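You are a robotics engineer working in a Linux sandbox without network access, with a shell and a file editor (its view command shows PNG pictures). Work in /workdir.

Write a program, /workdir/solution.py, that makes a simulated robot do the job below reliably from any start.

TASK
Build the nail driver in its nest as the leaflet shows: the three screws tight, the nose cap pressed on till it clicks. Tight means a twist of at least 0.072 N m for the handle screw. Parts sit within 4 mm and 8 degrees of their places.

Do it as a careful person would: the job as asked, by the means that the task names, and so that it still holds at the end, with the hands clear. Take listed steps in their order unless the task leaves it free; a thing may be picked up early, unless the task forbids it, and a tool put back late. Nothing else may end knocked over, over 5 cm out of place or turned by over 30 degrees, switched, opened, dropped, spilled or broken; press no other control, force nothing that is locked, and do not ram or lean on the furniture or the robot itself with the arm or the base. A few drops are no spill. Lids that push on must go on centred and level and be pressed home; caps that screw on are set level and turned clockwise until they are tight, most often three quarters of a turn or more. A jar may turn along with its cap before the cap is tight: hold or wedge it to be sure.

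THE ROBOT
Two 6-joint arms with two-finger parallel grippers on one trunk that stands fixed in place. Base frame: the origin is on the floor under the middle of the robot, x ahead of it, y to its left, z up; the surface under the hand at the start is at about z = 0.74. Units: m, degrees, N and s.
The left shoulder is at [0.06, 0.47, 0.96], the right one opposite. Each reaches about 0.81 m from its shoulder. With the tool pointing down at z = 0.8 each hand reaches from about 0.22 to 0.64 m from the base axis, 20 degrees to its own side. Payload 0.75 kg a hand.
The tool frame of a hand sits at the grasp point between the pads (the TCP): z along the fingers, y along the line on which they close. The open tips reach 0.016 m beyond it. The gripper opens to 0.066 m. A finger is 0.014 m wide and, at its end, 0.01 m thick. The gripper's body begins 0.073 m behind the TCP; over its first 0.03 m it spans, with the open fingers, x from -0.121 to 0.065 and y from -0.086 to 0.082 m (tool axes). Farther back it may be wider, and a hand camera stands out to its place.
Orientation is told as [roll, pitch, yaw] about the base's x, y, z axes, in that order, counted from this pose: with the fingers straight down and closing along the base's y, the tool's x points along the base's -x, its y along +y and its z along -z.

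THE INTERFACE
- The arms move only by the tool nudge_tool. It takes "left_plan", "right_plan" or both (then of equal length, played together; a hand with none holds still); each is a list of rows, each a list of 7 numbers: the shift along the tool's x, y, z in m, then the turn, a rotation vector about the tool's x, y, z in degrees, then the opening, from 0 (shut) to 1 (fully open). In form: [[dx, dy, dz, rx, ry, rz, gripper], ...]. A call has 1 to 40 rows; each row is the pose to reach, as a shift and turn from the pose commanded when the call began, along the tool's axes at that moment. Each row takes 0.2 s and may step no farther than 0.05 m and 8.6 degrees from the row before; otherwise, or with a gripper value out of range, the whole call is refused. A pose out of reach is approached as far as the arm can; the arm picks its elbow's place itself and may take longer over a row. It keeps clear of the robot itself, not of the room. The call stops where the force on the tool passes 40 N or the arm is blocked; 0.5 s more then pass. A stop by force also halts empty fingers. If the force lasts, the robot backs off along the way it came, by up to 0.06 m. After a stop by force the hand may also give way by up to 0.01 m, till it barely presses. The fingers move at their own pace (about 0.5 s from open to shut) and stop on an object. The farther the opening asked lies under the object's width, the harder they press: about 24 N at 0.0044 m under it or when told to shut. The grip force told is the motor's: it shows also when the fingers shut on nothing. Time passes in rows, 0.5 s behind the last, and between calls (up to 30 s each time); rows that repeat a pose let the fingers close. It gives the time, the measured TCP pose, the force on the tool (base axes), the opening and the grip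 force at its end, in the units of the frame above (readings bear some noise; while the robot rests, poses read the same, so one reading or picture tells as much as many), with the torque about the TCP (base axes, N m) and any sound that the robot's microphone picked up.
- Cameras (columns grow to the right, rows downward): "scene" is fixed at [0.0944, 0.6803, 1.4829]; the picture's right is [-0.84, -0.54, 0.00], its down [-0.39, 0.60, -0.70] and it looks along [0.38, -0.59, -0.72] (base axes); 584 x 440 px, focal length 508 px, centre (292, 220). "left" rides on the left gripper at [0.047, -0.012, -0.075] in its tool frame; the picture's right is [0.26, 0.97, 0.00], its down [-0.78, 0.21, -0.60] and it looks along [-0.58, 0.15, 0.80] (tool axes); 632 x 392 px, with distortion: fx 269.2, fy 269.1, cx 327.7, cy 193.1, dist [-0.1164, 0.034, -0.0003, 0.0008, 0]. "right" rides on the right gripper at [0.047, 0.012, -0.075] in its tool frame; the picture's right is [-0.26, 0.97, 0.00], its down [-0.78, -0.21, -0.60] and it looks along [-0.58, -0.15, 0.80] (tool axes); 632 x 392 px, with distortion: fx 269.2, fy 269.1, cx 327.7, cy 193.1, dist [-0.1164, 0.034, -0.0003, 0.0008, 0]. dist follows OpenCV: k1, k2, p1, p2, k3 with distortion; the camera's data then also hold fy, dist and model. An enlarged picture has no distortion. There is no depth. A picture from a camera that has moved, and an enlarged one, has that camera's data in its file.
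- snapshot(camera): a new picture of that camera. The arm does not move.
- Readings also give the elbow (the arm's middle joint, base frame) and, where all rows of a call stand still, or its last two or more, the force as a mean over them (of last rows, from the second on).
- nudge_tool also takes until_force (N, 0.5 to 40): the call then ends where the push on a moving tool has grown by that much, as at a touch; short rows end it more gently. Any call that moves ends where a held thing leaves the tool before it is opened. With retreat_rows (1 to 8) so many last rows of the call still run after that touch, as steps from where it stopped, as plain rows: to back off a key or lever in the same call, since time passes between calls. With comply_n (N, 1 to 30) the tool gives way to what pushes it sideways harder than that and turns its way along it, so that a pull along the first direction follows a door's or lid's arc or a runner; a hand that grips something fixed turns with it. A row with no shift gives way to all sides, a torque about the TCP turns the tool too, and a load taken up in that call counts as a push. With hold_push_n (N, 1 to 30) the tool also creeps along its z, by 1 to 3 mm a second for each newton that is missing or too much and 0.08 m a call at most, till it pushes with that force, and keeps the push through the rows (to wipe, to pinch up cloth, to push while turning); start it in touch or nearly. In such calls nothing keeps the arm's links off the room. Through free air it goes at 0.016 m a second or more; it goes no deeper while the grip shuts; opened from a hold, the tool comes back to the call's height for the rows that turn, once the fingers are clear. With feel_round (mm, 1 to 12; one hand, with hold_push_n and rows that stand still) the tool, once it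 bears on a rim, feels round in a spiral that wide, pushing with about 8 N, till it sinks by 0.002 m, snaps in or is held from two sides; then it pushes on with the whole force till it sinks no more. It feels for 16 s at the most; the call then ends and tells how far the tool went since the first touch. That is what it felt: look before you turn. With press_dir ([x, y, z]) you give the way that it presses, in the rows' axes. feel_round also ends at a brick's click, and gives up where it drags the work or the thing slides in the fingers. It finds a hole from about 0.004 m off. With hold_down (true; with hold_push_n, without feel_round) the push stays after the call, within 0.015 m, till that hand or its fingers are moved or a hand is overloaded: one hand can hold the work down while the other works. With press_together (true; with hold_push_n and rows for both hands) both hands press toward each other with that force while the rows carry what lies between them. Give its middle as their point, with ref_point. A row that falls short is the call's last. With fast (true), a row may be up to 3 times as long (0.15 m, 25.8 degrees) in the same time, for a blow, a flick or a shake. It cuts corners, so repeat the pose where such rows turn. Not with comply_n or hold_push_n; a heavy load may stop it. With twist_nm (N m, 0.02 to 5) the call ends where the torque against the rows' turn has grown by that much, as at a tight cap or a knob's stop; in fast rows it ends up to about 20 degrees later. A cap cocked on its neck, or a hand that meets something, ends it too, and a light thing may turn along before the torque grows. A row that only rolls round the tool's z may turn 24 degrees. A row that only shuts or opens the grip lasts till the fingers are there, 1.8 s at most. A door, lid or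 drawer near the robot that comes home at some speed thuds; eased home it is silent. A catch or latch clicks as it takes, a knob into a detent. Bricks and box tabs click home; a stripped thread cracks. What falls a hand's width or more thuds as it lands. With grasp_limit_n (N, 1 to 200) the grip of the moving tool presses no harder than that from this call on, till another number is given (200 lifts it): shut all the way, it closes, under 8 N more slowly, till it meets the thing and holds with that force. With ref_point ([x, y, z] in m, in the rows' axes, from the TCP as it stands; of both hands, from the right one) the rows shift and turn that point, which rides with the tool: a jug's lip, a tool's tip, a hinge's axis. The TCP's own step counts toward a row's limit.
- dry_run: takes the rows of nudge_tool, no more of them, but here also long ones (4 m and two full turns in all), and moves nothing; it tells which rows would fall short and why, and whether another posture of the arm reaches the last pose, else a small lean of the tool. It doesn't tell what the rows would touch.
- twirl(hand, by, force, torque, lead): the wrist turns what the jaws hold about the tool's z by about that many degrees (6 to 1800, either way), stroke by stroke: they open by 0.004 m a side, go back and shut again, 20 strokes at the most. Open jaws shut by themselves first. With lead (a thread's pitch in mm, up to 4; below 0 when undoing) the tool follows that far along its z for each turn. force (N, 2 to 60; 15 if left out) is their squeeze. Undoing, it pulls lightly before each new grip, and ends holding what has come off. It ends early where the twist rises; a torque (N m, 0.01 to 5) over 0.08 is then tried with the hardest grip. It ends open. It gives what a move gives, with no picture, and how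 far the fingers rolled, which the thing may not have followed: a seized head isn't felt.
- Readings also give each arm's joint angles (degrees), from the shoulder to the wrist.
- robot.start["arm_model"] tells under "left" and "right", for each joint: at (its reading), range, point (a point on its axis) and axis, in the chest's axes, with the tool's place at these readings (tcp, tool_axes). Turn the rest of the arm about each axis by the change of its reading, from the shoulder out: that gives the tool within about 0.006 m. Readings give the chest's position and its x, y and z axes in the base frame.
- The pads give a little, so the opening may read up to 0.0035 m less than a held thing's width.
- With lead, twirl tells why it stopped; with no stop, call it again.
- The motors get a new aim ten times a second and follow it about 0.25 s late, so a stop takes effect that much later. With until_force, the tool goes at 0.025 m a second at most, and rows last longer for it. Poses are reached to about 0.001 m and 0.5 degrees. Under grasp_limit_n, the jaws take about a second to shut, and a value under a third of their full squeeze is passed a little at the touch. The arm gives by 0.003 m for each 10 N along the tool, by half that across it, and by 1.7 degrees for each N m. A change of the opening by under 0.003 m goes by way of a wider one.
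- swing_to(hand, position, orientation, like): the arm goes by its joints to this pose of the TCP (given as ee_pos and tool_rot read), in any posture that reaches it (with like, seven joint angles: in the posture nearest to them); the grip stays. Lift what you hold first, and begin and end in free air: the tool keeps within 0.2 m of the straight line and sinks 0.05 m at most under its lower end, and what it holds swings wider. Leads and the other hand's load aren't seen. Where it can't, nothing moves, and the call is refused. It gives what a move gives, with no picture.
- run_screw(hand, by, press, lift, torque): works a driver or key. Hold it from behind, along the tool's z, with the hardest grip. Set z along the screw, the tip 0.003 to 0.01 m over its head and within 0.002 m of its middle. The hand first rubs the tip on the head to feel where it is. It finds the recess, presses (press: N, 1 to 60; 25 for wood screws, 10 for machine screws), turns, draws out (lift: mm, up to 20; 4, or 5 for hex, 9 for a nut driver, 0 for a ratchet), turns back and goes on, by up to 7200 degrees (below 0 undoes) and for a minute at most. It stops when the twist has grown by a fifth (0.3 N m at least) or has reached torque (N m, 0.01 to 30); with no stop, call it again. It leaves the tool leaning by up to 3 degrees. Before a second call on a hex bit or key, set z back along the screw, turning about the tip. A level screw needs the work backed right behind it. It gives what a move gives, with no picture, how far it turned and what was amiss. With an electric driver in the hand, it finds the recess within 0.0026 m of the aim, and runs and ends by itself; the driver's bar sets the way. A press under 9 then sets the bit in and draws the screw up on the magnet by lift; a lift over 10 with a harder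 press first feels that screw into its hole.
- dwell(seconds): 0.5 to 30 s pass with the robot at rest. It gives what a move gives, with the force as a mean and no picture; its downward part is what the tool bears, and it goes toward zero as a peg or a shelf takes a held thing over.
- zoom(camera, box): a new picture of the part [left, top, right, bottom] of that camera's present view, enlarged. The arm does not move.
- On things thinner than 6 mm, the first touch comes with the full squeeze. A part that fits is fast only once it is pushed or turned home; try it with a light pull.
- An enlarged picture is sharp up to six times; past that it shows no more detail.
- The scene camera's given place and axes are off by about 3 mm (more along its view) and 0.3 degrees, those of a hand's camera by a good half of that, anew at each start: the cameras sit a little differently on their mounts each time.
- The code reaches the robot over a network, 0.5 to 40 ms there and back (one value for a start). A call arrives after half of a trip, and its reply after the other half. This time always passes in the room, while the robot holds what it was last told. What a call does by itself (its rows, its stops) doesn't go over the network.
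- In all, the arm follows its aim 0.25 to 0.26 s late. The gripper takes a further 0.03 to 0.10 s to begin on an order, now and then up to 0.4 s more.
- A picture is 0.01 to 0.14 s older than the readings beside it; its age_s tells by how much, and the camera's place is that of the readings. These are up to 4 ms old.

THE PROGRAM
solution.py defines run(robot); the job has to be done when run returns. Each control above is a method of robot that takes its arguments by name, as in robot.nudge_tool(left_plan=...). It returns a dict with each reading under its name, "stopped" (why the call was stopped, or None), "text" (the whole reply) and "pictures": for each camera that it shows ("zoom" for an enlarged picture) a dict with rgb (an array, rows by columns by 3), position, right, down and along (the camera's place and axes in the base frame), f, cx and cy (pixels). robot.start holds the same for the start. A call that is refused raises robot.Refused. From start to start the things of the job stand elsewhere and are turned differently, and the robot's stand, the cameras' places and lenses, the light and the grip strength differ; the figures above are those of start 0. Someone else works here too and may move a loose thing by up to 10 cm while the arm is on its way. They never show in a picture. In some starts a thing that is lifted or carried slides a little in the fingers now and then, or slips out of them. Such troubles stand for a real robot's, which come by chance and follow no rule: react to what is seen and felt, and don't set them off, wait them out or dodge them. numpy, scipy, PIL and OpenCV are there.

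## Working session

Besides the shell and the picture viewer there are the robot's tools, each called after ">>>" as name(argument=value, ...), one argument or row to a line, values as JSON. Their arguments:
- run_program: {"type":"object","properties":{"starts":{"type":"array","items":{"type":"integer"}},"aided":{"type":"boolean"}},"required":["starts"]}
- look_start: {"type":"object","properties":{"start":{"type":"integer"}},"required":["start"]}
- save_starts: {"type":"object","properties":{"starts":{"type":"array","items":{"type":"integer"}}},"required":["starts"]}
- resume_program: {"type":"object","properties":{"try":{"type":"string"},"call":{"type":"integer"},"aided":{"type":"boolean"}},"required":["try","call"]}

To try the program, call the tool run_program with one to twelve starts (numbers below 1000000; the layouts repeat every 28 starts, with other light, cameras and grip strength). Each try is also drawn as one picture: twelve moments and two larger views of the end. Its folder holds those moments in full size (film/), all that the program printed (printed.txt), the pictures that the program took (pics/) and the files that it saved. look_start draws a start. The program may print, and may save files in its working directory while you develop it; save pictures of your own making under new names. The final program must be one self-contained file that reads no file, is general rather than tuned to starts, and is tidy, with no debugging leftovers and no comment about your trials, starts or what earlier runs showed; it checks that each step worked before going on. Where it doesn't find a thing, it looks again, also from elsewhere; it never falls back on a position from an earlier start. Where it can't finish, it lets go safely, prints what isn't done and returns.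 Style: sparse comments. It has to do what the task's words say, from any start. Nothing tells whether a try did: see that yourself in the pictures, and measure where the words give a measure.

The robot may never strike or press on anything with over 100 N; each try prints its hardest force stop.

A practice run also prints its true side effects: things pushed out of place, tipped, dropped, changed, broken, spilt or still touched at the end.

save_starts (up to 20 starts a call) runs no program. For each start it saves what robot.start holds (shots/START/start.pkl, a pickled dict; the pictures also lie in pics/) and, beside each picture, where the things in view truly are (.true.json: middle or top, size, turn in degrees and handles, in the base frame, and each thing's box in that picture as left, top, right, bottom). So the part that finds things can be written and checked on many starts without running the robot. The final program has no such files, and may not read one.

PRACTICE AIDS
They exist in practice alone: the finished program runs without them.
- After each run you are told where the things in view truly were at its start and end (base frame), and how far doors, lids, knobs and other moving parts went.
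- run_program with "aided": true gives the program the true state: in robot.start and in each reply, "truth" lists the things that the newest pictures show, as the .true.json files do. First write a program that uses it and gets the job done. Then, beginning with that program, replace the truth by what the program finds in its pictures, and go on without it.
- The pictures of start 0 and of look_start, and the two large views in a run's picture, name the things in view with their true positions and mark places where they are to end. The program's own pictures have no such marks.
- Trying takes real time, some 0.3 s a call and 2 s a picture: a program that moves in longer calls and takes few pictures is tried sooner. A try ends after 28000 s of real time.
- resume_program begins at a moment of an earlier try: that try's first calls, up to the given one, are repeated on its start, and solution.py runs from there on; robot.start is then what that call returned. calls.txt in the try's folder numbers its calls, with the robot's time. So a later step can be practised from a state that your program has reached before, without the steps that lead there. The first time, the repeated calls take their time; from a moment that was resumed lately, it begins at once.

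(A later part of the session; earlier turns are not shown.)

```bash
cd /workdir; cat src/d_arm.py src/k_driver.py
```

```text
# ---------------------------------------------------------------- arms

UPPER, FORE, HAND, SPAN = np.array([0.06, 0, 0.3]), 0.3, 0.2, 66.0
STRETCH = 0.598
LOWEST = np.array([-170, -100, 5, -170, 12, -170]) * DEG
HIGHEST = np.array([170, 69, 172, 170, 122, 170]) * DEG
GIVE = np.array([0.2, 0.4, 0.22, 1.4, 0.6, 3.3])
NOTICED = np.array([0.05, 0.06, 0.1, 0.15, 0.12, 0.25]) * DEG
DOWN = np.diag([-1.0, 1, -1])


TIP = np.array([2.9, 0, 17.15])


def fingers(width):
    solids = []
    for s in (-1, 1):
        def cut(z, xs, ys):
            return [(x, s * (width / 2 + y), z) for x in xs for y in ys]
        solids += [Solid(cut(TIP[2], (-2.06, 7.93), (0.1, 1.94)) + cut(-20, (-15, 15.5), (3.6, 17.9)), DARK),
                   Solid(cut(-19, (-15, 15.5), (3, 17.9)) + cut(-38, (-22, 22), (4, 24))
                         + cut(-47, (-26, 29), (5, 24)) + cut(-73, (-26, 29), (5, 24)))]
    return Shape(solids)


PALM = Shape([block((-22, 22), (-86, 86), (-103, -72)), block((20, 66), (-24, 24), (-94, -69)),
              Solid([(x, y, z) for x, z in ((-106, -94), (-121, -118), (-80, -142), (-30, -135), (-30, -85))
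                     for y in (-26, 26)]),
              block((-34, 34), (-34, 34), (-235, -100))])
FINGER_POINTS = np.vstack([s.cloud(step * MM) for s, step in zip(fingers(0).solids, (2, 6, 2, 6))])
PALM_POINTS = PALM.cloud(12)
OPEN = fingers(SPAN)
HAND_POINTS = np.vstack([PALM.cloud(22), OPEN.cloud(15)])
FOREARM_POINTS = Shape([block((-30, 30), (-30, 30), (-200, 30))]).cloud(15)


class Lost(Failed):
    """A part is not where it was thought to be, or has left the fingers."""


class Blocked(Failed):
    """An arm cannot get to where it is wanted."""


class Arm:
    """One arm. Its joints sag and stick, so each command leads the wanted angles by a learned amount."""

    def __init__(self, robot, name):
        self.robot, self.name = robot, name
        self.side = s = 1 if name == 'right' else -1
        self.shoulder = np.array([0.06, -s * 0.47, 0.96])
        axes = np.array([[-s * .2562, .9666, 0], [-.7756, -s * .2058, -.5966], [-.5767, -s * .1527, .8025]])
        self.mount = frame(rot(rotvec(axes.T)), (0.0471, s * 0.0126, -0.075))
        self.offsets = np.zeros(6)
        self.learned = np.zeros((3, 6))
        self.opening, self.load, self.clicked = SPAN, 0.0, False
        self.held = self.hold = self.held_width = None
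        self.read(robot.start)
        self.aim, self.adrift = self.angles, True

    def read(self, reply):
        self.angles = np.delete(reply[self.name + '_joint angles'], 2) * DEG
        self.width = reply[self.name + '_grip_width'] / MM
        return reply

    @property
    def joints(self):
        return self.angles + self.offsets

    @property
    def pose(self):
        return self.forward(self.joints)

    def links(self, q):
        waist = rot(Z * self.side * q[0])
        fore = waist @ rot(Y * (q[1] + q[2]))
        return waist @ rot(Y * q[1]), fore, fore @ rot(Z * self.side * q[3]) @ rot(Y * q[4]) @ rot(Z * self.side * q[5])

    def forward(self, q):
        upper, fore, tool = self.links(q)
        return frame(tool, self.shoulder + upper @ UPPER + FORE * fore[:, 2] + HAND * tool[:, 2])

    def forearm(self, T):
        return frame(self.links(self.inverse(T))[1], T[:3, 3] - HAND * T[:3, 2])

    def body(self, T):
        """Points on the hand, the forearm and what is held."""
        return np.vstack([apply(T, HAND_POINTS), apply(self.forearm(T), FOREARM_POINTS)]
                         + ([apply(T @ self.hold, self.held.points)] if self.held else []))

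    def stretch(self, T):
        return norm(T[..., :3, 3] - HAND * T[..., :3, 2] - self.shoulder, axis=-1)

    def inverse(self, T):
        """The joint angles for a pose, or for the nearest one within reach."""
        wrist = T[:3, 3] - HAND * T[:3, 2] - self.shoulder
        upper, bend = norm(UPPER), np.arctan2(UPPER[0], UPPER[2])
        elbow = np.arccos((min(norm(wrist), STRETCH + 0.003) ** 2 - upper ** 2 - FORE ** 2) / (2 * upper * FORE))
        lift = np.arccos(unit(wrist)[2]) - np.arctan2(FORE * np.sin(elbow), upper + FORE * np.cos(elbow)) - bend
        waist = np.arctan2(wrist[1], wrist[0])
        M = (rot(Z * waist) @ rot(Y * (lift + elbow + bend))).T @ T[:3, :3]
        return np.array([self.side * waist, lift, elbow + bend, self.side * np.arctan2(M[1, 2], M[0, 2]),
                         np.arccos(np.clip(M[2, 2], -1, 1)), self.side * np.arctan2(M[2, 1], -M[2, 0])])

    def reaches(self, T, margin=0, beyond=0.0):
        wrist = T[:3, 3] - HAND * T[:3, 2]
        if not 0.25 < self.stretch(T) < STRETCH + beyond or (wrist[0] < 0.2 - 3 * beyond and abs(wrist[1]) < 0.35):
            return False
        q = self.inverse(T) - self.offsets
        return bool((np.minimum(q - LOWEST, HIGHEST - q) > margin * DEG * np.array([1, 0.2, 1, 1, 1, 1])).all())

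    def strain(self, T):
        """How awkward tool poses are; infinite out of reach."""
        stretch, lean = self.stretch(T), np.arccos(np.clip(-T[..., 2, 2], -1, 1)) / DEG
        cost = (lean / 35) ** 2 + (np.maximum(stretch - 0.555, 0) / 0.02) ** 2
        return np.where((stretch < STRETCH - 0.007) & (lean < 75), cost, np.inf)

    def lead(self, q, way, force=np.zeros(3)):
        """How far the command must lie beyond the joints to move them this way (0: to stay) against a force."""
        upper, fore, tool = self.links(q)
        axes = np.array([self.side * Z, upper[:, 1], upper[:, 1], self.side * fore[:, 2],
                         fore @ rot(Z * self.side * q[3]) @ Y, self.side * tool[:, 2]])
        levers = HAND * tool[:, 2] + np.outer([1, 1, 1, 0, 0, 0], FORE * fore[:, 2])
        levers[:2] += upper @ UPPER
        torque = np.sum(axes * np.cross(levers, force + self.load * Z), axis=1)
        out = np.sin(q[1] + 0.2) - 0.7
        sag = np.r_[0, -1.42 - 1.1 * out, -0.25, 0.5 * axes[3:] @ np.cross(tool[:, 2], Z)]
        friction = np.array([0.16, 1.2 + 0.6 * out, 0.5, 0.17, 0.3, 0.3])
        return (sag + way * friction + GIVE * torque) * DEG + self.learned[np.int32(way), np.arange(6)]

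    def settle(self):
        """Makes the commanded pose known again, without moving."""
        aim = self.angles + self.lead(self.joints, np.zeros(6))
        T = self.forward(aim)
        try:
            reply = self.read(self.robot.swing_to(
                hand=self.name, position=T[:3, 3].tolist(),
                orientation=Rotation.from_matrix(T[:3, :3] @ DOWN).as_euler('xyz', degrees=True).tolist()))
        except self.robot.Refused as refusal:
            log('REFUSED', refusal)
            return
        self.aim, self.adrift = (self.angles, True) if reply['stopped'] else (aim, False)

    def steps(self, a, b):
        """Joint angles from a to b, in steps that are short enough for rows."""
        d = untwist(inv(self.forward(a)) @ self.forward(b))
        n = int(max(norm(d[:3]) / 0.045, norm(d[3:]) / (7.8 * DEG))) + 1
        if n == 1:
            return [b]
        points = np.linspace(a, b, n + 1)
        return sum((self.steps(*pair) for pair in zip(points, points[1:])), [])

    def play(self, aims, **options):
        """Sends commanded joint angles."""
        start, steps = self.pose, sum((self.steps(*pair) for pair in zip([self.aim, *aims], aims)), [])
        for first in range(0, len(steps), 40):
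            back = inv(self.forward(self.aim))
            rows = [untwist(back @ self.forward(q)) for q in steps[first:first + 40]]
            plan = [[*d[:3], *d[3:] / DEG, self.opening / SPAN] for d in rows]
            reply = self.read(self.robot.nudge_tool(**{self.name + '_plan': plan}, **options))
            self.aim = steps[first:first + 40][-1]
            self.clicked |= 'snap' in reply['text'] or 'click' in reply['text']
            if reply['stopped'] or 'out of reach' in reply['text'] or 'would meet' in reply['text']:
                log('STOP', reply['stopped'], '%.3f' % self.stretch(self.pose), said(reply))
                self.aim, self.adrift = self.angles, True
                break
        if self.held and self.width < self.held_width - 3:
            part, self.held, self.load = self.held, None, 0.0
            part.trail = np.array([apply(T @ self.hold, part.shape.middle) for T in (start, self.pose)])
            raise Lost(part)
        return reply

    def follow(self, path, free=True, force=None, seconds=0.4, bearing=np.zeros(3)):
        """Moves along a list of joint angles, ends with a push if asked, and rests with the joints unstrained."""
        aims, way, anchor = [], np.zeros(6), self.joints
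        for q in path:
            moved = abs(q - anchor) > NOTICED
            way = np.where(moved, np.sign(q - anchor), way)
            if not aims:
                aims.append(anchor + self.lead(anchor, way))
            anchor = np.where(moved, q, anchor)
            aims.append(q + self.lead(q, way, bearing))
        if force is not None:
            aims += [q + self.lead(q, way, force * t) for t in (0.25, 0.5, 0.75, 1)]
        aims += aims[-1:] * round(seconds / 0.2) + [q + self.lead(q, np.zeros(6))]
        reply = self.play(np.array(aims) - self.offsets)
        if free and self.adrift:
            self.settle()
        elif free:
            miss = np.clip(q - self.joints, -0.5 * DEG, 0.5 * DEG) * abs(way)
            self.learned[np.int32(way), np.arange(6)] += 0.25 * miss
            self.learned[0] = self.learned[1:].mean(axis=0)
        return reply

    def straight(self, goal, step=0.012, start=None):
        start = self.pose if start is None else start
        move, spin = goal[:3, 3] - start[:3, 3], rotvec(goal[:3, :3] @ start[:3, :3].T)
        n = int(max(norm(move) / step, norm(spin) / (5 * DEG))) + 1
        return [self.inverse(frame(rot(spin * t) @ start[:3, :3], start[:3, 3] + move * t))
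                for t in np.arange(1, n + 1) / n]

    def sweep(self, goal, start=None):
        """A path by the joints, with the hand's height changing evenly."""
        start = self.pose if start is None else start
        a, b = self.inverse(start), self.inverse(goal)
        n = int(max(norm(goal[:3, 3] - start[:3, 3]) / 0.03, abs(b - a).max() / (6 * DEG))) + 1
        path = []
        for t in np.arange(1, n + 1) / n:
            T = self.forward(a + (b - a) * t)
            T[2, 3] = max(T[2, 3], start[2, 3] + (goal[2, 3] - start[2, 3]) * t)
            path.append(self.inverse(T))
        return path

    def miss(self, goal):
        """How far, in mm, the fingertips or the held part's leading point are from where this pose puts them."""
        point = apply(self.hold, self.held.lead) if self.held else TIP * MM
        return (apply(goal, point) - apply(self.pose, point)) / MM

    def go(self, goal, within=np.inf, step=0.012):
        """Goes straight through free air to a pose, and corrects until it is `within` so many mm."""
        for _ in range(5):
            if not self.follow(self.straight(goal, step))['stopped'] and norm(self.miss(goal) * (1, 1, 0.6)) < within:
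                break

    def feel(self, goal, step=0.004):
        """Goes slowly toward a pose, as far as what it meets lets it."""
        self.follow(self.straight(goal, step), False)

    def rub(self, goal):
        """Circles wider and wider round a pose with a light push; tells whether what is held has slipped in."""
        height = self.pose[2, 3]
        for radius in (1.5, 2.3, 3.1, 3.9, 4.8):
            ring = np.vstack([circle(-MM * Z, radius * MM, Z, 10)] * 2)[:14]
            poses = [frame(p=p) @ goal @ turn(Z, np.sin(1.1 * k + 3 * radius)) for k, p in enumerate(ring)]
            self.follow([self.inverse(T) for T in poses], False, seconds=0.2, bearing=-1.5 * Z)
            log('rub', radius, (self.pose - goal)[:3, 3] / MM, '%.1f' % ((height - self.pose[2, 3]) / MM))
            if self.pose[2, 3] < height - 1.6 * MM:
                return True
        return False

    def push(self, goal, force, seconds):
        """Goes to a pose, presses on what the hand meets there, and eases off again."""
        return self.follow([self.inverse(goal)], False, force, seconds)

    def grip(self, opening, **options):
        self.opening = float(np.clip(opening, 0, SPAN))
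        return self.play([self.aim] * 3, **options)

    def take(self, part, hold):
        self.held, self.hold, self.held_width, self.load = part, hold, self.width, part.weight
        self.clicked = False

    def let_go(self, gap):
        self.held, self.load = None, 0.0
        self.grip(self.held_width + 2 + gap)

    def picture(self, box):
        return self.robot.zoom(camera=self.name, box=[int(v) for v in box])['pictures']['zoom']

# ---------------------------------------------------------------- the screwdriver

class Driving(Handler):
    """Works the electric screwdriver, which runs while its bit is pressed down."""

    def peck(self, arm, recess, lead):
        """Sets the bit down toward a recess, aiming `lead` mm beside it; gives how many mm it ends from it."""
        tool = recess @ inv(arm.hold)
        arm.feel(shift(*lead, -2.5) @ tool, 0.003)
        log('peck', arm.miss(tool), lead, bit())
        return arm.miss(tool)

    def run_down(self, arm, seat, height, anchors):
        """Runs the screw down and lets the bit ratchet on it; tells whether the bit is still in the recess."""
        tool, aside = arm.pose, np.zeros(2)
        for force in [7] * int(1 + max(height, 0) / 1.4) + [9, 10, 11]:
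            reply = arm.push(frame(tool[:3, :3], np.r_[tool[:2, 3] + aside, arm.pose[2, 3] - 1.5 * MM]), -force * Z, 1.0)
            miss = (apply(tool, TIP * MM) - apply(arm.pose, TIP * MM))[:2]
            aside += 0.4 * miss * max(1 - MM / (norm(miss) + 1e-9), 0)
            log('press', force, miss / MM, arm.miss(tool), bit(), said(reply), reply[arm.name + '_moment'])
            if norm(miss) > 9 * MM or arm.miss(tool)[2] > height + 8 or reply['stopped']:
                return False
        tip = (inv(seat) @ self.locate(arm, anchors) @ arm.pose @ arm.hold)[:3, 3] / MM
        log('tip', tip, *DEV['held'])
        return norm(tip[:2]) < 3.5

    def tighten(self, arm, screw, spin):
        half = self.halves[0]
        seat, anchors = half.pose @ screw.home @ spin, [self.nest, half]
        tools = [raised(seat, h) @ inv(arm.hold) for h in (22, 2, 50)]
        self.travel(arm, tools[0])
        with self.watching(arm, seat[:3, 3] + np.outer((11, 20, 92, 122), Z * MM), tools):
            height, lead, drives = RESTING, np.zeros(2), 0
            for attempt in range(14):
                slack = min(0.15 * attempt, 1)
                recess = shift(*self.random.normal(size=2) * slack) @ raised(seat, height + RECESS)
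                back = self.align(arm, raised(recess, 6.5), anchors, inv(self.locate(arm, anchors)), 1.1)
                log('aim', self.watcher and self.watcher.name, apply(inv(back) @ arm.pose @ arm.hold, np.zeros(3)) / MM - seat[:3, 3] / MM, bit())
                miss = self.peck(arm, back @ recess, lead)
                lead = np.clip(lead + 0.6 * miss[:2], -2.5, 2.5)
                engaged = norm(miss[:2]) < 2.2 + slack and -2 - slack < miss[2] < 2.8 + slack
                driven = engaged and self.run_down(arm, seat, height, anchors)
                arm.go(raised(arm.pose, 12))
                if engaged or attempt > 2:
                    seen = self.rise(self.glance(self.watcher or arm, screw), screw)
                    height = (0 if driven else height) if seen is None else np.clip(seen, 0, RESTING + attempt / 2)
                    screw.pose, drives = raised(half.pose @ screw.home, height), drives + driven
                    if driven and (height < 1.5 or drives > 1 + bool(self.watcher)):
                        screw.tight = True
                        return
        raise Failed('a screw would not tighten')

    def put_back(self, arm):
        """Feels for the hole in the block with the bit, and lowers the screwdriver into it."""
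        home = self.rack.pose
        self.travel(arm, raised(home, 75) @ inv(arm.hold))
        for attempt in range(30):
            if attempt % 8 == 0:
                self.locate(arm, doubt=0.5)
            aside = rot(Z * 2.4 * attempt) @ X * 1.3 * np.sqrt(attempt) * MM
            tool = frame(p=aside) @ home @ inv(arm.hold)
            arm.go(raised(tool, 68), 1.2)
            arm.feel(raised(tool, 54))
            log('put back', arm.miss(raised(tool, 60)), *DEV['held'], bit())
            if arm.miss(raised(tool, 60))[2] > 2.5:
                arm.feel(raised(arm.pose, (home[2, 3] - (arm.pose @ arm.hold)[2, 3]) / MM), 0.006)
                log('put back', arm.miss(tool), bit())
                return self.release(arm, home, 9)
        raise Failed('the screwdriver would not go back into its block')

    def drive(self):
        driver, half = self.driver, self.halves[0]
        screws = [screw for screw in self.screws if not screw.tight]
        move = plan(self.arms, driver, driver.grasps, [raised(half.pose @ s.home, 9) for s in screws], self.terrain(driver), 1)
        if move is None:
            raise Failed('the screwdriver is out of reach')
        self.rack.pose = self.pick(driver, move, 85)
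        for screw, place in zip(screws, move.places):
            self.tighten(move.arm, screw, place.spin)
        self.put_back(move.arm)
        return True
```

```bash
cd /workdir; cat src/j_hands.py
```

```text
# ---------------------------------------------------------------- moving parts

TIPS = frame(p=TIP * MM)


class Handler(Searcher):
    """Picks parts up and sets them in place, by sight."""

    def drift(self, view, anchors):
        """The correction of the hand's pose that the things in view ask for, and the camera's covariance after it."""
        camera, cov = view.pose, spread(2.5, 0.6)
        for things, reach in ((anchors, 9), (anchors[1:], 1))[:len(anchors)]:
            first = things[0]
            group, T = Group([(t.shape, inv(first.pose) @ t.pose) for t in things]), inv(camera) @ first.pose
            prior = carried(T, cov) + loose(group, first.pose, 0.3, 0.15)
            seen, seen_cov, share = view.track(group, [view.pose @ T], prior, reach)
            show(view, Thing(first.name, group), seen, share)
            if share > 0.45:
                T = inv(view.pose) @ seen
                camera, cov = first.pose @ inv(T), carried(inv(T), seen_cov)
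        return camera @ inv(view.pose), cov

    def watch(self, arm, part, pose, anchors, margin):
        """A view of a part, with the drift of that camera's hand and its covariance."""
        points, lead = apply(pose, part.shape.corners), apply(pose, part.lead)
        if part is self.driver:
            drift = self.drift(self.view(arm, lead[None], 45), anchors) if anchors else (np.eye(4), spread(2.5, 0.6))
            return self.view(arm, points[points[:, 2] > lead[2] + 0.08], 15), *drift
        if part is self.cap and anchors:
            points, margin = np.vstack([points, apply(self.halves[0].pose, np.array([125, 0, HALF]) * MM)]), 20
        elif arm is self.watcher:
            points = points[norm(points - lead, axis=1) < 0.1]
        view = self.view(arm, points, margin)
        return view, *self.drift(view, anchors)

    def locate(self, arm, anchors=(), doubt=1.0):
        """Updates how the part lies in the fingers; gives the correction of the hand's pose."""
        part, hand = arm.held, arm.pose
        own, drift, own_cov = self.watch(arm, part, hand @ arm.hold, anchors, 30)
        if self.watcher:
            side, side_drift, side_cov = self.watch(self.watcher, part, hand @ arm.hold, anchors, 35)
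            there = inv(side_drift) @ drift
        fits = []
        for pivot, doubt, cost in ((0, doubt, 0), (0, 2, 0.07), *[(a, 1, 0.12) for a in part.sway * np.array([-3, 3, -6, 6])]):
            pose, *poses = [hand @ TIPS @ turn(Y, pivot + a * doubt * part.sway) @ inv(TIPS) @ arm.hold for a in (0, -1, 1, -2, 2)]
            cov = carried(inv(TIPS) @ arm.hold, spread(np.array([2, 0.5, 2]) * doubt, np.array([1.5, part.sway, 1.5]) * doubt))
            seen, seen_cov, share = own.track(part.shape, [pose, *poses], cov, 3 * doubt)
            shares = [share]
            if share > 0.45:
                pose, cov = seen, 2 * seen_cov
            true = drift @ pose
            if self.watcher:
                both = cov + carried(inv(own.pose) @ pose, own_cov)
                total = both + carried(inv(side.pose) @ there @ pose, side_cov)
                seen, _, share = side.track(part.shape, [there @ pose], total, 1 + 3 * doubt)
                shares.append(share)
                if share > 0.45:
                    pull = np.linalg.solve(total, untwist(inv(there @ pose) @ seen))
                    pose, true = pose @ twist(cov @ pull), true @ twist(both @ pull)
            fits.append((np.mean(shares) - cost, pose, true, shares))
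            if min(shares) - cost > 0.58:
                break
        _, pose, true, shares = max(fits, key=lambda fit: fit[0])
        show(own, part, pose, shares[0])
        if self.watcher: show(side, part, inv(side_drift) @ true, shares[1])
        DEV['held'] = np.array(shares), untwist(inv(hand @ TIPS) @ pose @ inv(arm.hold) @ TIPS) / U6
        arm.hold = inv(hand) @ pose
        return true @ inv(pose)

    def sight(self, arm, part):
        """Takes a close look at a part that is about to be picked; None if it is not there."""
        view = self.view(arm, apply(part.pose, part.shape.corners), 45 if part.cradled else 25)
        if part.cradled:
            drift = self.drift(view, [self.board])[0]
            poses, reach = [inv(drift) @ part.pose], 3
            cov = spread([1, 0.7, 0.5], [0.1, 0.5, 0.7])
        else:
            poses, reach = turned(part.shape, part.pose, (0, -5, 5)), 8
            cov = loose(part.shape, part.pose, 4, 4) + unsure(view, part.pose, 0.7, 0.2)
        seen, _, share = view.track(part.shape, poses, cov, reach)
        show(view, part, seen, share)
        log('sight', part.name, '%.2f' % share, untwist(inv(part.pose) @ seen) / U6)
        return seen if share > 0.4 else None

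    def pick(self, part, move, lift=25):
        """Takes hold of a part and lifts it; gives the pose in which it lay."""
        arm, grasp, stance = move.arm, move.grasp, move.pick
        terrain, way, opening = self.terrain(), way_out(stance.tool), grasp.width + 2 * stance.gap
        height = next((h for h in range(35, 200, 5) if terrain.flight_lift(arm, raised(stance.tool, h, way), opening) < 0), 200)
        self.travel(arm, raised(stance.tool, height, way), opening)
        seen = self.sight(arm, part)
        if seen is None:
            raise Lost(part)
        pose = rested(part.shape, part.pose, seen)
        tool = raised(pose @ stance.spin @ grasp.pose, stance.lift)
        arm.go(raised(tool, 16, way), 1.2)
        if np.ptp(apply(pose, part.shape.corners)[:, 2]) < 0.012 or (part is self.ram and not lift):
            arm.go(raised(tool, 3.5, way), 0.8)
            if part.cradled or not lift:
                arm.grip(grasp.width + 4.5)
            arm.feel(raised(tool, np.clip(terrain.finger_lift(tool, opening) - 3, -8, -4.5)), 0.003)
        else:
            arm.go(tool, 1.2, 0.005)
        miss = arm.miss(tool)
        arm.grip(0)
        log('pick miss', miss, 'width %.1f' % arm.width)
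        if part.cradled and arm.width > grasp.width + 2:
            arm.grip(arm.width + 4)
            arm.go(raised(arm.pose, 2.5), 1.2)
            arm.grip(0)
            log('pick again', arm.miss(tool), 'width %.1f' % arm.width)
        if not grasp.width - 5 < arm.width < grasp.width + 2:
            arm.grip(max(opening, arm.width + 4))
            arm.go(raised(tool, height, way))
            raise Lost(part)
        hold = inv(arm.pose) @ pose @ stance.spin
        hold = shift(y=-(hold @ grasp.pose)[1, 3] / MM) @ hold
        arm.take(part, hold)
        part.pose, part.cradled = None, False
        if lift:
            arm.go(raised(arm.pose, lift))
        if lift and part.name != 'screw':
            self.locate(arm)
            log('lifted', *DEV['held'])
        return pose

    def align(self, arm, target, anchors, back, within=0.9):
        """Brings the held part to a pose by sight; gives the way from true poses to the hand's own there."""
        terrain = self.terrain()
        for _ in range(5):
            tool = back @ target @ inv(arm.hold)
            if not arm.reaches(tool, -2, 0.004) or terrain.body_lift(arm, tool, terrain.near) > 8:
                raise Blocked('the %s lies too askew in the fingers' % arm.held.name)
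            arm.go(tool, within)
            back = inv(self.locate(arm, anchors, 0.5))
            miss = arm.miss(back @ target @ inv(arm.hold))
            log('align', miss @ self.nest.pose[:3, :3], *DEV['held'])
            if norm(miss * (1, 1, 0.4)) < within:
                break
        return back

    def release(self, arm, pose, gap=3):
        part, way = arm.held, way_out(arm.pose)
        arm.let_go(gap)
        part.pose = pose
        if self.watcher: show(self.view(self.watcher, apply(pose, part.shape.corners), 35), part, pose, arm.width)
        arm.go(raised(arm.pose, 35, way), step=0.007)

    def short(self, arm, pose, way):
        """How many mm each corner of the held part has still to go, against a way, to get to a pose."""
        corners = arm.held.shape.corners
        return (apply(arm.pose @ arm.hold, corners) - apply(pose, corners)) @ way / MM

    def advance(self, arm, target, anchors, back, way, last, slack):
        """Moves the held part on to a pose, easing it in if it catches; gives whether it is there, and the new `back`."""
        part = arm.held
        seating = last and part in self.halves
        for force, near in zip((3, 5, 7, 0), np.minimum((2.7, 3.4, 4.1, 9), slack)):
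            arm.feel(back @ target @ inv(arm.hold))
            back = inv(self.locate(arm, anchors, 0.7))
            tool, short = back @ target @ inv(arm.hold), self.short(arm, back @ target, way)
            aside = norm(np.cross(arm.miss(tool), way))
            log('step', force, arm.miss(tool) @ self.nest.pose[:3, :3], 'high %.1f %.1f' % (short.min(), short.max()), *DEV['held'], off(part))
            if not force or (short.max() < (1.3 if seating else near if part.axis is X else 2.7) and aside < 2.3):
                break
            if short.max() > slack:
                if not (last and part.axis is None and arm.rub(raised(tool, short.mean()))):
                    break
            elif seating:
                arm.push(raised(tool, -3), -force * Z, 0.6)
        return short.max() < slack and aside < 3.2, back

    def insert(self, arm, route, anchors, way):
        """Takes the held part along a route, and starts over where it stays caught."""
        part, back = arm.held, inv(self.locate(arm, anchors))
        log('over', self.watcher and self.watcher.name, *DEV['held'])
        for attempt in range(6):
            slack = part.slack + 0.5 * attempt * (part.axis is X and part.drop > 3)
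            back = self.align(arm, route[0], anchors, back, 1.6 if 'ram' in part.name else 0.9)
            for target in route[1:]:
                there, back = self.advance(arm, target, anchors, back, way, target is route[-1], slack)
                if not there:
                    arm.go(raised(arm.pose, -self.short(arm, back @ route[0], way).min(), way))
                    break
            else:
                return
        raise Blocked('the %s catches on its way in' % part.name)

    def set_down(self, part, move, pose):
        """Stands the held part on a level place."""
        arm, pose = move.arm, pose @ move.places[0].spin
        self.travel(arm, raised(pose, 20) @ inv(arm.hold))
        if part.name != 'screw':
            self.locate(arm)
            log('set down', *DEV['held'])
        arm.go(raised(pose, 5) @ inv(arm.hold), 1.0)
        arm.feel(raised(pose, -1.5) @ inv(arm.hold), 0.002)
        log('set down', arm.miss(pose @ inv(arm.hold)))
        self.release(arm, rested(part.shape, pose, arm.pose @ arm.hold))

    def check(self, views, part):
        """Where a part that was let go lies, in its place or on top of it; None if it is not seen."""
        middle, home, fits = frame(p=part.shape.middle), self.base(part).pose @ part.home, []
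        drifts = [self.drift(view, self.anchors(part)) for view in views]
        places = [np.clip(self.offset(part, part.pose)[0], *part.room), *range(round(part.room[0] / 8) * 8, int(part.room[1]) + 4, 8)]
        guesses = [(home @ shift(x), spread([3, 1, 1], 2), 0) for x in places] + [(part.pose, spread(2, 4), 0.07)]
        for up, tilt in [(8, 0 * X)] + [(6, a * s) for a in np.eye(3) for s in (-14, 14)]:
            guesses.append((raised(home @ shift(places[0]) @ middle @ turn(tilt, 1) @ inv(middle), up), spread(2, 5), 0.1))
        for k, (pose, cov, cost) in enumerate(guesses):
            cov, shares = carried(inv(middle), cov), []
            for view, (drift, camera_cov) in zip(views, drifts):
                prior = cov + carried(inv(view.pose) @ inv(drift) @ pose, camera_cov)
                seen, seen_cov, share = view.track(part.shape, [inv(drift) @ pose], prior, 5 if not any(s > 0.45 for s in shares) else 3)
                shares.append(share)
                if share > 0.45:
                    pose, cov = drift @ seen, 2 * seen_cov
            fits.append((np.mean(shares) - cost, pose, shares, k))
            if min(shares) > 0.65 and not cost and part is not self.cap:
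                break
        _, pose, shares, k = max(fits, key=lambda fit: fit[0])
        for v, d, s in zip(views, drifts, shares): show(v, part, inv(d[0]) @ pose, s)
        log('check', part.name, k, np.array(shares), np.array([f[0] for f in fits]), self.offset(part, pose), off(part))
        return pose if max(shares) > 0.5 else None

    def base(self, part):
        return self.nest if part is self.halves[0] else self.halves[0]

    def anchors(self, part):
        """The things by which the cameras take their bearings at a part's place."""
        return self.parts[:2] if part is self.cap else list(dict.fromkeys([self.nest, self.base(part)]))

    def offset(self, part, pose):
        """How far, in mm along the axes of the work, a part at this pose is from its place."""
        return (apply(inv(self.base(part).pose) @ pose, part.shape.middle) - apply(part.home, part.shape.middle)) / MM

    def astray(self, part, pose):
        """Whether a part that is seen at a pose is out of its place."""
        axes = np.eye(3) if part.axis is None else [part.axis]
        x, y, z = self.offset(part, pose)
        tilt = max(angle(pose[:3, :3] @ axis, self.nest.pose[:3, :3] @ axis) for axis in axes)
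        tilt = min(tilt, 180 - tilt) if len(part.plays) > len(part.spins) else tilt
        high, askew = (2, 3) if part in self.halves else (3.3, 9)
        return not part.room[0] < x < part.room[1] or abs(y) > 3.5 or z > high or tilt > askew

    def glance(self, arm, part):
        """A view of a part that lies in its place or near it."""
        if part.name == 'screw':
            return self.view(arm, (self.halves[0].pose @ part.home)[None, :3, 3], 40)
        return self.view(arm, apply(part.pose, part.shape.corners), 60 if part is self.cap else 35)

    def rise(self, view, screw):
        """How many mm a screw's head stands over its seat; None if it is not seen over its hole."""
        half, fits = self.halves[0], []
        seat = half.pose @ screw.home
        view.blockers = [blocker for blocker in view.blockers if blocker[0] is not screw.shape]
        drift, camera_cov = self.drift(view, [self.nest, half])
        for height in np.arange(0, 11, 2.5):
            pose = inv(drift) @ raised(seat, height)
            cov = spread([0.5, 0.5, 1.5], 1) + carried(inv(view.pose) @ pose, camera_cov)
            seen, _, share = view.track(HEAD, [pose], cov, 1.5)
            fits.append((share, (inv(seat) @ drift @ seen)[:3, 3] / MM, seen))
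        share, place, seen = max(fits, key=lambda fit: fit[0])
        show(view, Thing('head', HEAD), seen, share)
        log('rise', '%.2f' % share, place, off(screw))
        return place[2] if share > 0.5 and norm(place[:2]) < 2 else None
```

```bash
cd /workdir; cat src/m_job.py
```

```text
# ---------------------------------------------------------------- the job

class Builder(Driving):
    """Follows the leaflet."""

    shoved = False

    def footprint(self):
        """Points on the table plan that the work will cover."""
        half, tube = self.parts[:2]
        points = [apply(half.home, half.points), apply(tube.home, tube.points), apply(shift(35) @ self.cap.home, self.cap.points)]
        return cKDTree(apply(self.nest.pose, np.vstack(points))[:, :2])

    def stopover(self, part, goal):
        """A free and level place for a part on its way to a goal, and the move that takes it there."""
        terrain, work, options = self.terrain(part), self.footprint(), []
        for _ in range(3000):
            xy = self.nest.middle[:2] + self.random.normal(size=2) * (0.11, 0.16)
            ground = terrain.at(terrain.exact, xy)
            if ground > TABLE + MM and part.name != 'screw':
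                continue
            attitude = frame(part.pose[:3, :3]) if part.name == 'screw' and self.random.random() < 0.5 else np.eye(4)
            pose = placed(part.shape, xy, TABLE + PLATE * (ground > TABLE + MM), turn(Z, self.random.uniform(0, 360)) @ attitude)
            points = apply(pose, part.points)
            room = (points[::4, None] + circle((0, 0, 0), 0.014, n=8)).reshape(-1, 3)
            if (np.ptp(terrain.at(terrain.exact, room)) < MM and terrain.at(terrain.wide, room).max() < TABLE + PLATE + MM
                    and self.on_table(room - 0.02 * X).all() and work.query(points[:, :2])[0].min() > 0.038):
                legs = (part.spares, part.pose, [pose]), (part.grasps, pose, [goal])
                far = 2 * norm(xy - part.middle[:2]) + 2 * norm(xy - goal[:2, 3])
                options.append((far + sum(ranked(self.arms, part, *leg)[0][0] for leg in legs), pose))
            if len(options) > (100 if part.name == 'screw' else 250):
                break
        start, found = part.pose, (None, None)
        for cost, pose in sorted(options, key=lambda o: o[0])[:25]:
            move = np.isfinite(cost) and plan(self.arms, part, part.spares, [pose], terrain)
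            if move:
                part.pose = pose
                onward = plan(self.arms, part, part.grasps, [goal], terrain, part.drop)
                part.pose = start
                log('stopover', '%.1f' % cost, '%.1f' % move.cost, onward and '%.1f' % onward.cost)
                if onward:
                    return pose, move
                found = found if found[1] else (pose, move)
        return found

    def put_aside(self, part, goal):
        """Moves a part to a place from which it is easier to take to a goal; tells whether there is one."""
        pose, move = self.stopover(part, goal)
        log('ASIDE', part.name, '0', move and (move.arm.name, apply(inv(self.nest.pose) @ pose, part.shape.middle) / MM))
        if move:
            self.pick(part, move)
            self.set_down(part, move, pose)
            log('TRUTH', tr(part))
            self.find(part, part.middle[None])
        return bool(move)

    def make_room(self, part):
        """Pushes the screwdriver block a little aside, once, if that puts a part within reach; tells whether it has."""
        home, terrain, spins = self.rack.pose, self.terrain(), self.screws[0].spins
        fists = pinches((0, 0, 0), Y, 0, 0, leans=range(-55, 56, 5))
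        for spot, way in () if self.shoved else (((0, 152), -Y), ((0, -58), Y), ((-60, 46), X), ((60, 46), -X)):
            way, spot = home[:3, :3] @ way, home @ shift(*spot, 46)
            self.rack.pose = self.driver.pose = raised(home, 32, way)
            helps = plan(self.arms, part, part.spares, [], self.terrain(part))
            self.rack.pose = self.driver.pose = home
            pushes = [(stance(arm, spot, spins, fist, terrain, (0,)), arm) for arm in self.arms for fist in fists]
            push, arm = min(pushes, key=lambda p: p[0].cost if p[0] else np.inf)
            log('ROOM', way, bool(helps), push and (arm.name, push.cost, push.tool[:3, 2]))
            if helps and push:
                self.shoved = True
                self.travel(arm, raised(push.tool, 40), 0)
                arm.go(push.tool, 1.5)
                arm.feel(raised(push.tool, 41, way))
                log('shoved', arm.miss(push.tool))
                arm.go(push.tool)
                self.find(self.driver, self.driver.middle[None])
                log('block', untwist(inv(home) @ self.rack.pose) / U6)
                return True
        return False

    def persist(self, part, step, tries=8):
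        """Repeats a step with a part until it says that it has worked."""
        lost = False
        for _ in range(tries):
            try:
                if self.held(part):
                    self.free_hands()
                elif lost and (part.pose is not None or part.trail is not None):
                    self.relocate(part)
                lost = False
                if part.pose is None:
                    self.find(part, self.nest.middle[None])
                if step():
                    return
            except (Lost, Blocked) as error:
                log('LOST', part.name, type(error).__name__, error if isinstance(error, Blocked) else '', tr(part))
                lost = True
        raise Failed('the %s would not go into its place' % part.name)

    def relocate(self, part):
        """Finds a part again, which may also lie in its place or on it."""
        trail, part.fitted = part.trail if part.pose is None else part.middle[None], False
        if part is not self.driver and all(p.fitted for p in self.parts[:min(self.parts.index(part), 8)]):
            home = self.base(part).pose @ part.home
            if norm((trail - apply(home, part.shape.middle))[:, :2], axis=1).min() < 0.035:
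                part.pose = home if part.pose is None else part.pose
                if self.confirm(part, self.active) is not None:
                    return
        self.find(part, trail)

    def clear_away(self, screw):
        if self.footprint().query(apply(screw.pose, screw.points)[:, :2])[0].min() > 0.024:
            return True
        if not self.put_aside(screw, self.nest.pose @ screw.home):
            raise Failed('a screw is in the way and out of reach')
        return False

    def assign_holes(self):
        screws = [s for s in self.screws if not s.fitted]
        homes = min(itertools.permutations(s.home for s in screws), key=lambda homes: sum(
            min(ranked(self.arms, s, s.grasps, s.pose, [self.nest.pose @ home])[0][0], 10)
            for s, home in zip(screws, homes) if s.pose is not None))
        for screw, home in zip(screws, homes):
            screw.home = home

    def snap(self, arm, way):
        """Pushes the held cap harder and harder along the tube, until it clicks."""
        cap, tool = self.cap, arm.pose
        for force in (4, 8, 12, 15, 18, 21, 24, 27):
            try:
                reply = arm.push(raised(tool, (arm.pose - tool)[:3, 3] @ way / MM - 4, way), -force * way, 0.6)
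            finally:
                cap.tight = arm.clicked
            log('snap %d' % force, reply['stopped'], said(reply), self.offset(cap, arm.pose @ arm.hold))
            if cap.tight or reply['stopped'] or self.offset(cap, arm.pose @ arm.hold)[0] < -9:
                break

    def verify(self, part, views):
        """Tells whether a part is in its place (None if it is not seen), and notes where it is."""
        if part.name == 'screw':
            heights = [h for h in (self.rise(view, part) for view in views) if h is not None]
            part.pose = raised(self.halves[0].pose @ part.home, np.mean(heights)) if heights else part.pose
            return bool(heights) or None
        seen = self.check(views, part)
        if seen is None:
            return None
        half = self.halves[0]
        if self.astray(part, seen):
            part.pose = seen
            return False
        part.pose = rested(part.shape, self.nest.pose, seen) if part is half else half.pose @ shift(self.offset(part, seen)[0]) @ part.home
        return True

    def confirm(self, part, arm, there=None):
        """Looks at a part from elsewhere, unless it is known already to be there, in its place."""
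        views = []
        for choice in (100, 6, 6):
            if there or (there is not None and len(views) > 1):
                break
            if self.shoot(arm, part.middle, 0.2, choice):
                views.append(self.glance(arm, part))
                there = self.verify(part, views[-2:])
        log('TRUTH', part.name, there, self.offset(part, part.pose), off(part))
        part.fitted = bool(there) or (part is self.cap and part.tight)
        return there

    def fit(self, part):
        """Takes a part to its place in the work; tells whether it is there."""
        goal, anchors = self.base(part).pose @ part.home, self.anchors(part)
        way = goal[:3, 0] if part is self.cap else Z
        if part is self.spring:
            goal = goal @ shift(self.offset(self.ram, self.ram.pose)[0] / 2)
        goals, terrain = [goal @ shift(part.route[-1][0])], self.terrain(part)
        move = plan(self.arms, part, part.grasps, goals, terrain, part.drop)
        if move is None and self.put_aside(part, goals[0]):
            return False
        move = move or plan(self.arms, part, part.grasps, goals, terrain, 2 * part.drop)
        log('PLAN', part.name, move and (move.arm.name, round(float(move.cost), 2), move.pick.gap, round(float(move.places[0].lift), 1), move.pick.tool[2, :3], move.places[0].tool[2, :3]))
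        if move is None and self.make_room(part):
            return False
        if move is None:
            raise Failed('the %s is out of reach' % part.name)
        arm, place = move.arm, move.places[0]
        self.pick(part, move)
        lift = place.lift
        if part.axis is X and lift:
            lift = np.clip(self.terrain().finger_lift(goal @ place.spin @ inv(arm.hold), arm.width + 5) + 2, lift, lift + 3)
        route = [raised(goal @ shift(x) @ place.spin, max(z, lift)) for x, z in part.route]
        tools = [T @ inv(arm.hold) for T in (raised(route[0], 8 if way is Z else 25), route[-1], raised(route[0], 35))]
        self.travel(arm, tools[0])
        with self.watching(arm, apply(route[0], part.lead) + np.outer((2, 8), Z * MM), tools, way * (way is not Z)):
            self.insert(arm, route, anchors, way)
            log('arrived', True, '%.1f' % lift)
            if part is self.cap:
                self.snap(arm, way)
            self.release(arm, goal @ shift(0 if part.tight else part.route[-1][0]))
            there = self.verify(part, [self.glance(a, part) for a in (self.watcher, arm) if a])
        if self.confirm(part, arm, there) is None and not part.fitted:
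            self.find(part, part.middle[None])
        return part.fitted

    def regrasp(self, part, grasps, goal):
        """Takes hold of a part that lies in the work, so as to slide it to a goal; gives the arm."""
        move = plan(self.arms, part, grasps, [goal], self.terrain(part), 1.5)
        log('SLIDE', part.name, move and (move.arm.name, round(float(move.cost), 2), move.pick.gap, move.pick.lift, move.places[0].lift))
        if move is None:
            raise Failed('the %s is out of reach' % part.name)
        self.pick(part, move, 0)
        return move.arm

    def set_ram(self, x, within):
        """Fits the ram and slides it until it is x mm ahead of its place; tells whether it is there."""
        ram, along = self.ram, self.halves[0].pose[:3, 0]
        if not (ram.fitted or self.fit(ram)):
            return False
        pose, at = ram.pose, self.offset(ram, ram.pose)[0]
        if abs(x - at) > within:
            distance = np.clip(x - at, -10.5, 10.5)
            spot = np.mean(POCKETS[2]) - ram.home[0, 3] / MM - at - distance / 2
            arm = self.regrasp(ram, pinches((spot, 0, 0), Y, 17.5, -1.5, leans=range(-30, 31, 5)), pose @ shift(distance))
            tool, lead = raised(raised(arm.pose, distance, along), -2.5), 0
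            for _ in range(4):
                arm.feel(raised(tool, lead, along), 0.003)
                log('drag', arm.miss(tool) @ self.nest.pose[:3, :3])
                if abs(arm.miss(tool) @ along) < 1.2:
                    break
                lead = np.clip(lead + 0.7 * arm.miss(tool) @ along, -4, 4)
            self.release(arm, pose @ shift(distance - arm.miss(tool) @ along))
            self.confirm(ram, arm, self.verify(ram, [self.glance(arm, ram)]))
        return ram.fitted and abs(x - self.offset(ram, ram.pose)[0]) <= within

    def set_cap(self):
        """Fits the cap and presses it on; tells whether it has clicked."""
        cap, half = self.cap, self.halves[0]
        if (cap.fitted or self.fit(cap)) and not cap.tight:
            arm = self.regrasp(cap, cap.grasps, half.pose @ cap.home)
            self.snap(arm, half.pose[:3, 0])
            self.release(arm, half.pose @ cap.home)
            self.confirm(cap, arm)
        return cap.tight

    def build(self):
        self.first_look()
        log('FOUND', [t.name for t in self.things if t.pose is None])
        checkpoint(self, 'looked')
        self.assign_holes()
        for screw in self.screws:
            self.persist(screw, lambda: self.clear_away(screw))
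        for part in self.parts[:8]:
            checkpoint(self, part.name.replace(' ', '_'))
            if DEV.get('short') and part in self.parts[2:7]:
                part.fitted = True
                continue
            self.persist(part, lambda: self.set_ram(6.5, 2.4) if part is self.ram else part.fitted or self.fit(part))
            if part is self.spring:
                self.persist(self.ram, lambda: self.set_ram(-1, 1.9))
        self.close_up()
        if DEV.get('inner'): return
        for k, screw in enumerate(self.screws):
            if k and DEV.get('short'):
                screw.tight = True
                continue
            checkpoint(self, 'screw%d' % k)
            self.assign_holes()
            self.persist(screw, lambda: screw.fitted or self.fit(screw))
        checkpoint(self, 'driver')
        self.persist(self.driver, self.drive)
        checkpoint(self, 'cap')
        self.persist(self.cap, self.set_cap)

    def close_up(self):
        """From here on the two halves are one thing, and hide what is inside."""
        half = self.halves[0]
        half.shape, half.relief = CLOSED, (None, [])
        for part in self.parts[2:6] + self.halves[1:]:
            part.pose = None

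    def free_hands(self):
        for arm in self.arms:
            if arm.held is self.driver:
                self.put_back(arm)
            elif arm.held:
                self.lay_down(arm)

    def leave(self):
        """Puts down what is still held, and takes the hands away."""
        self.free_hands()
        if self.active:
            self.park(self.active)

    def lay_down(self, arm):
        """Lowers the held part, as it is, onto the nearest free place."""
        part, terrain, pose = arm.held, self.terrain(), arm.pose @ arm.hold
        for step in sorted(self.random.normal(size=(600, 2)) * 0.12, key=norm):
            spot = placed(part.shape, pose[:2, 3] + step, TABLE, frame(pose[:3, :3]))
            points, tool = apply(spot, part.points), spot @ inv(arm.hold)
            if (terrain.at(terrain.wide, points).max() < TABLE + MM and self.on_table(points - 0.02 * X).all()
                    and arm.reaches(tool, 3) and terrain.body_lift(arm, tool) < 0):
                self.travel(arm, raised(tool, 20))
                arm.feel(tool)
                return self.release(arm, placed(part.shape, pose[:2, 3] + step, TABLE, flat(0, 0, 0, heading(pose))))

    def undone(self):
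        steps = ['the %s is not in its place' % p.name for p in self.parts[:-1] if not p.fitted]
        steps += ['a screw is not tight' for screw in self.screws if not screw.tight]
        steps += ['the cap has not clicked'] * (not self.cap.tight)
        return steps + ['the screwdriver is not in its block'] * (self.driver.pose is None)
```

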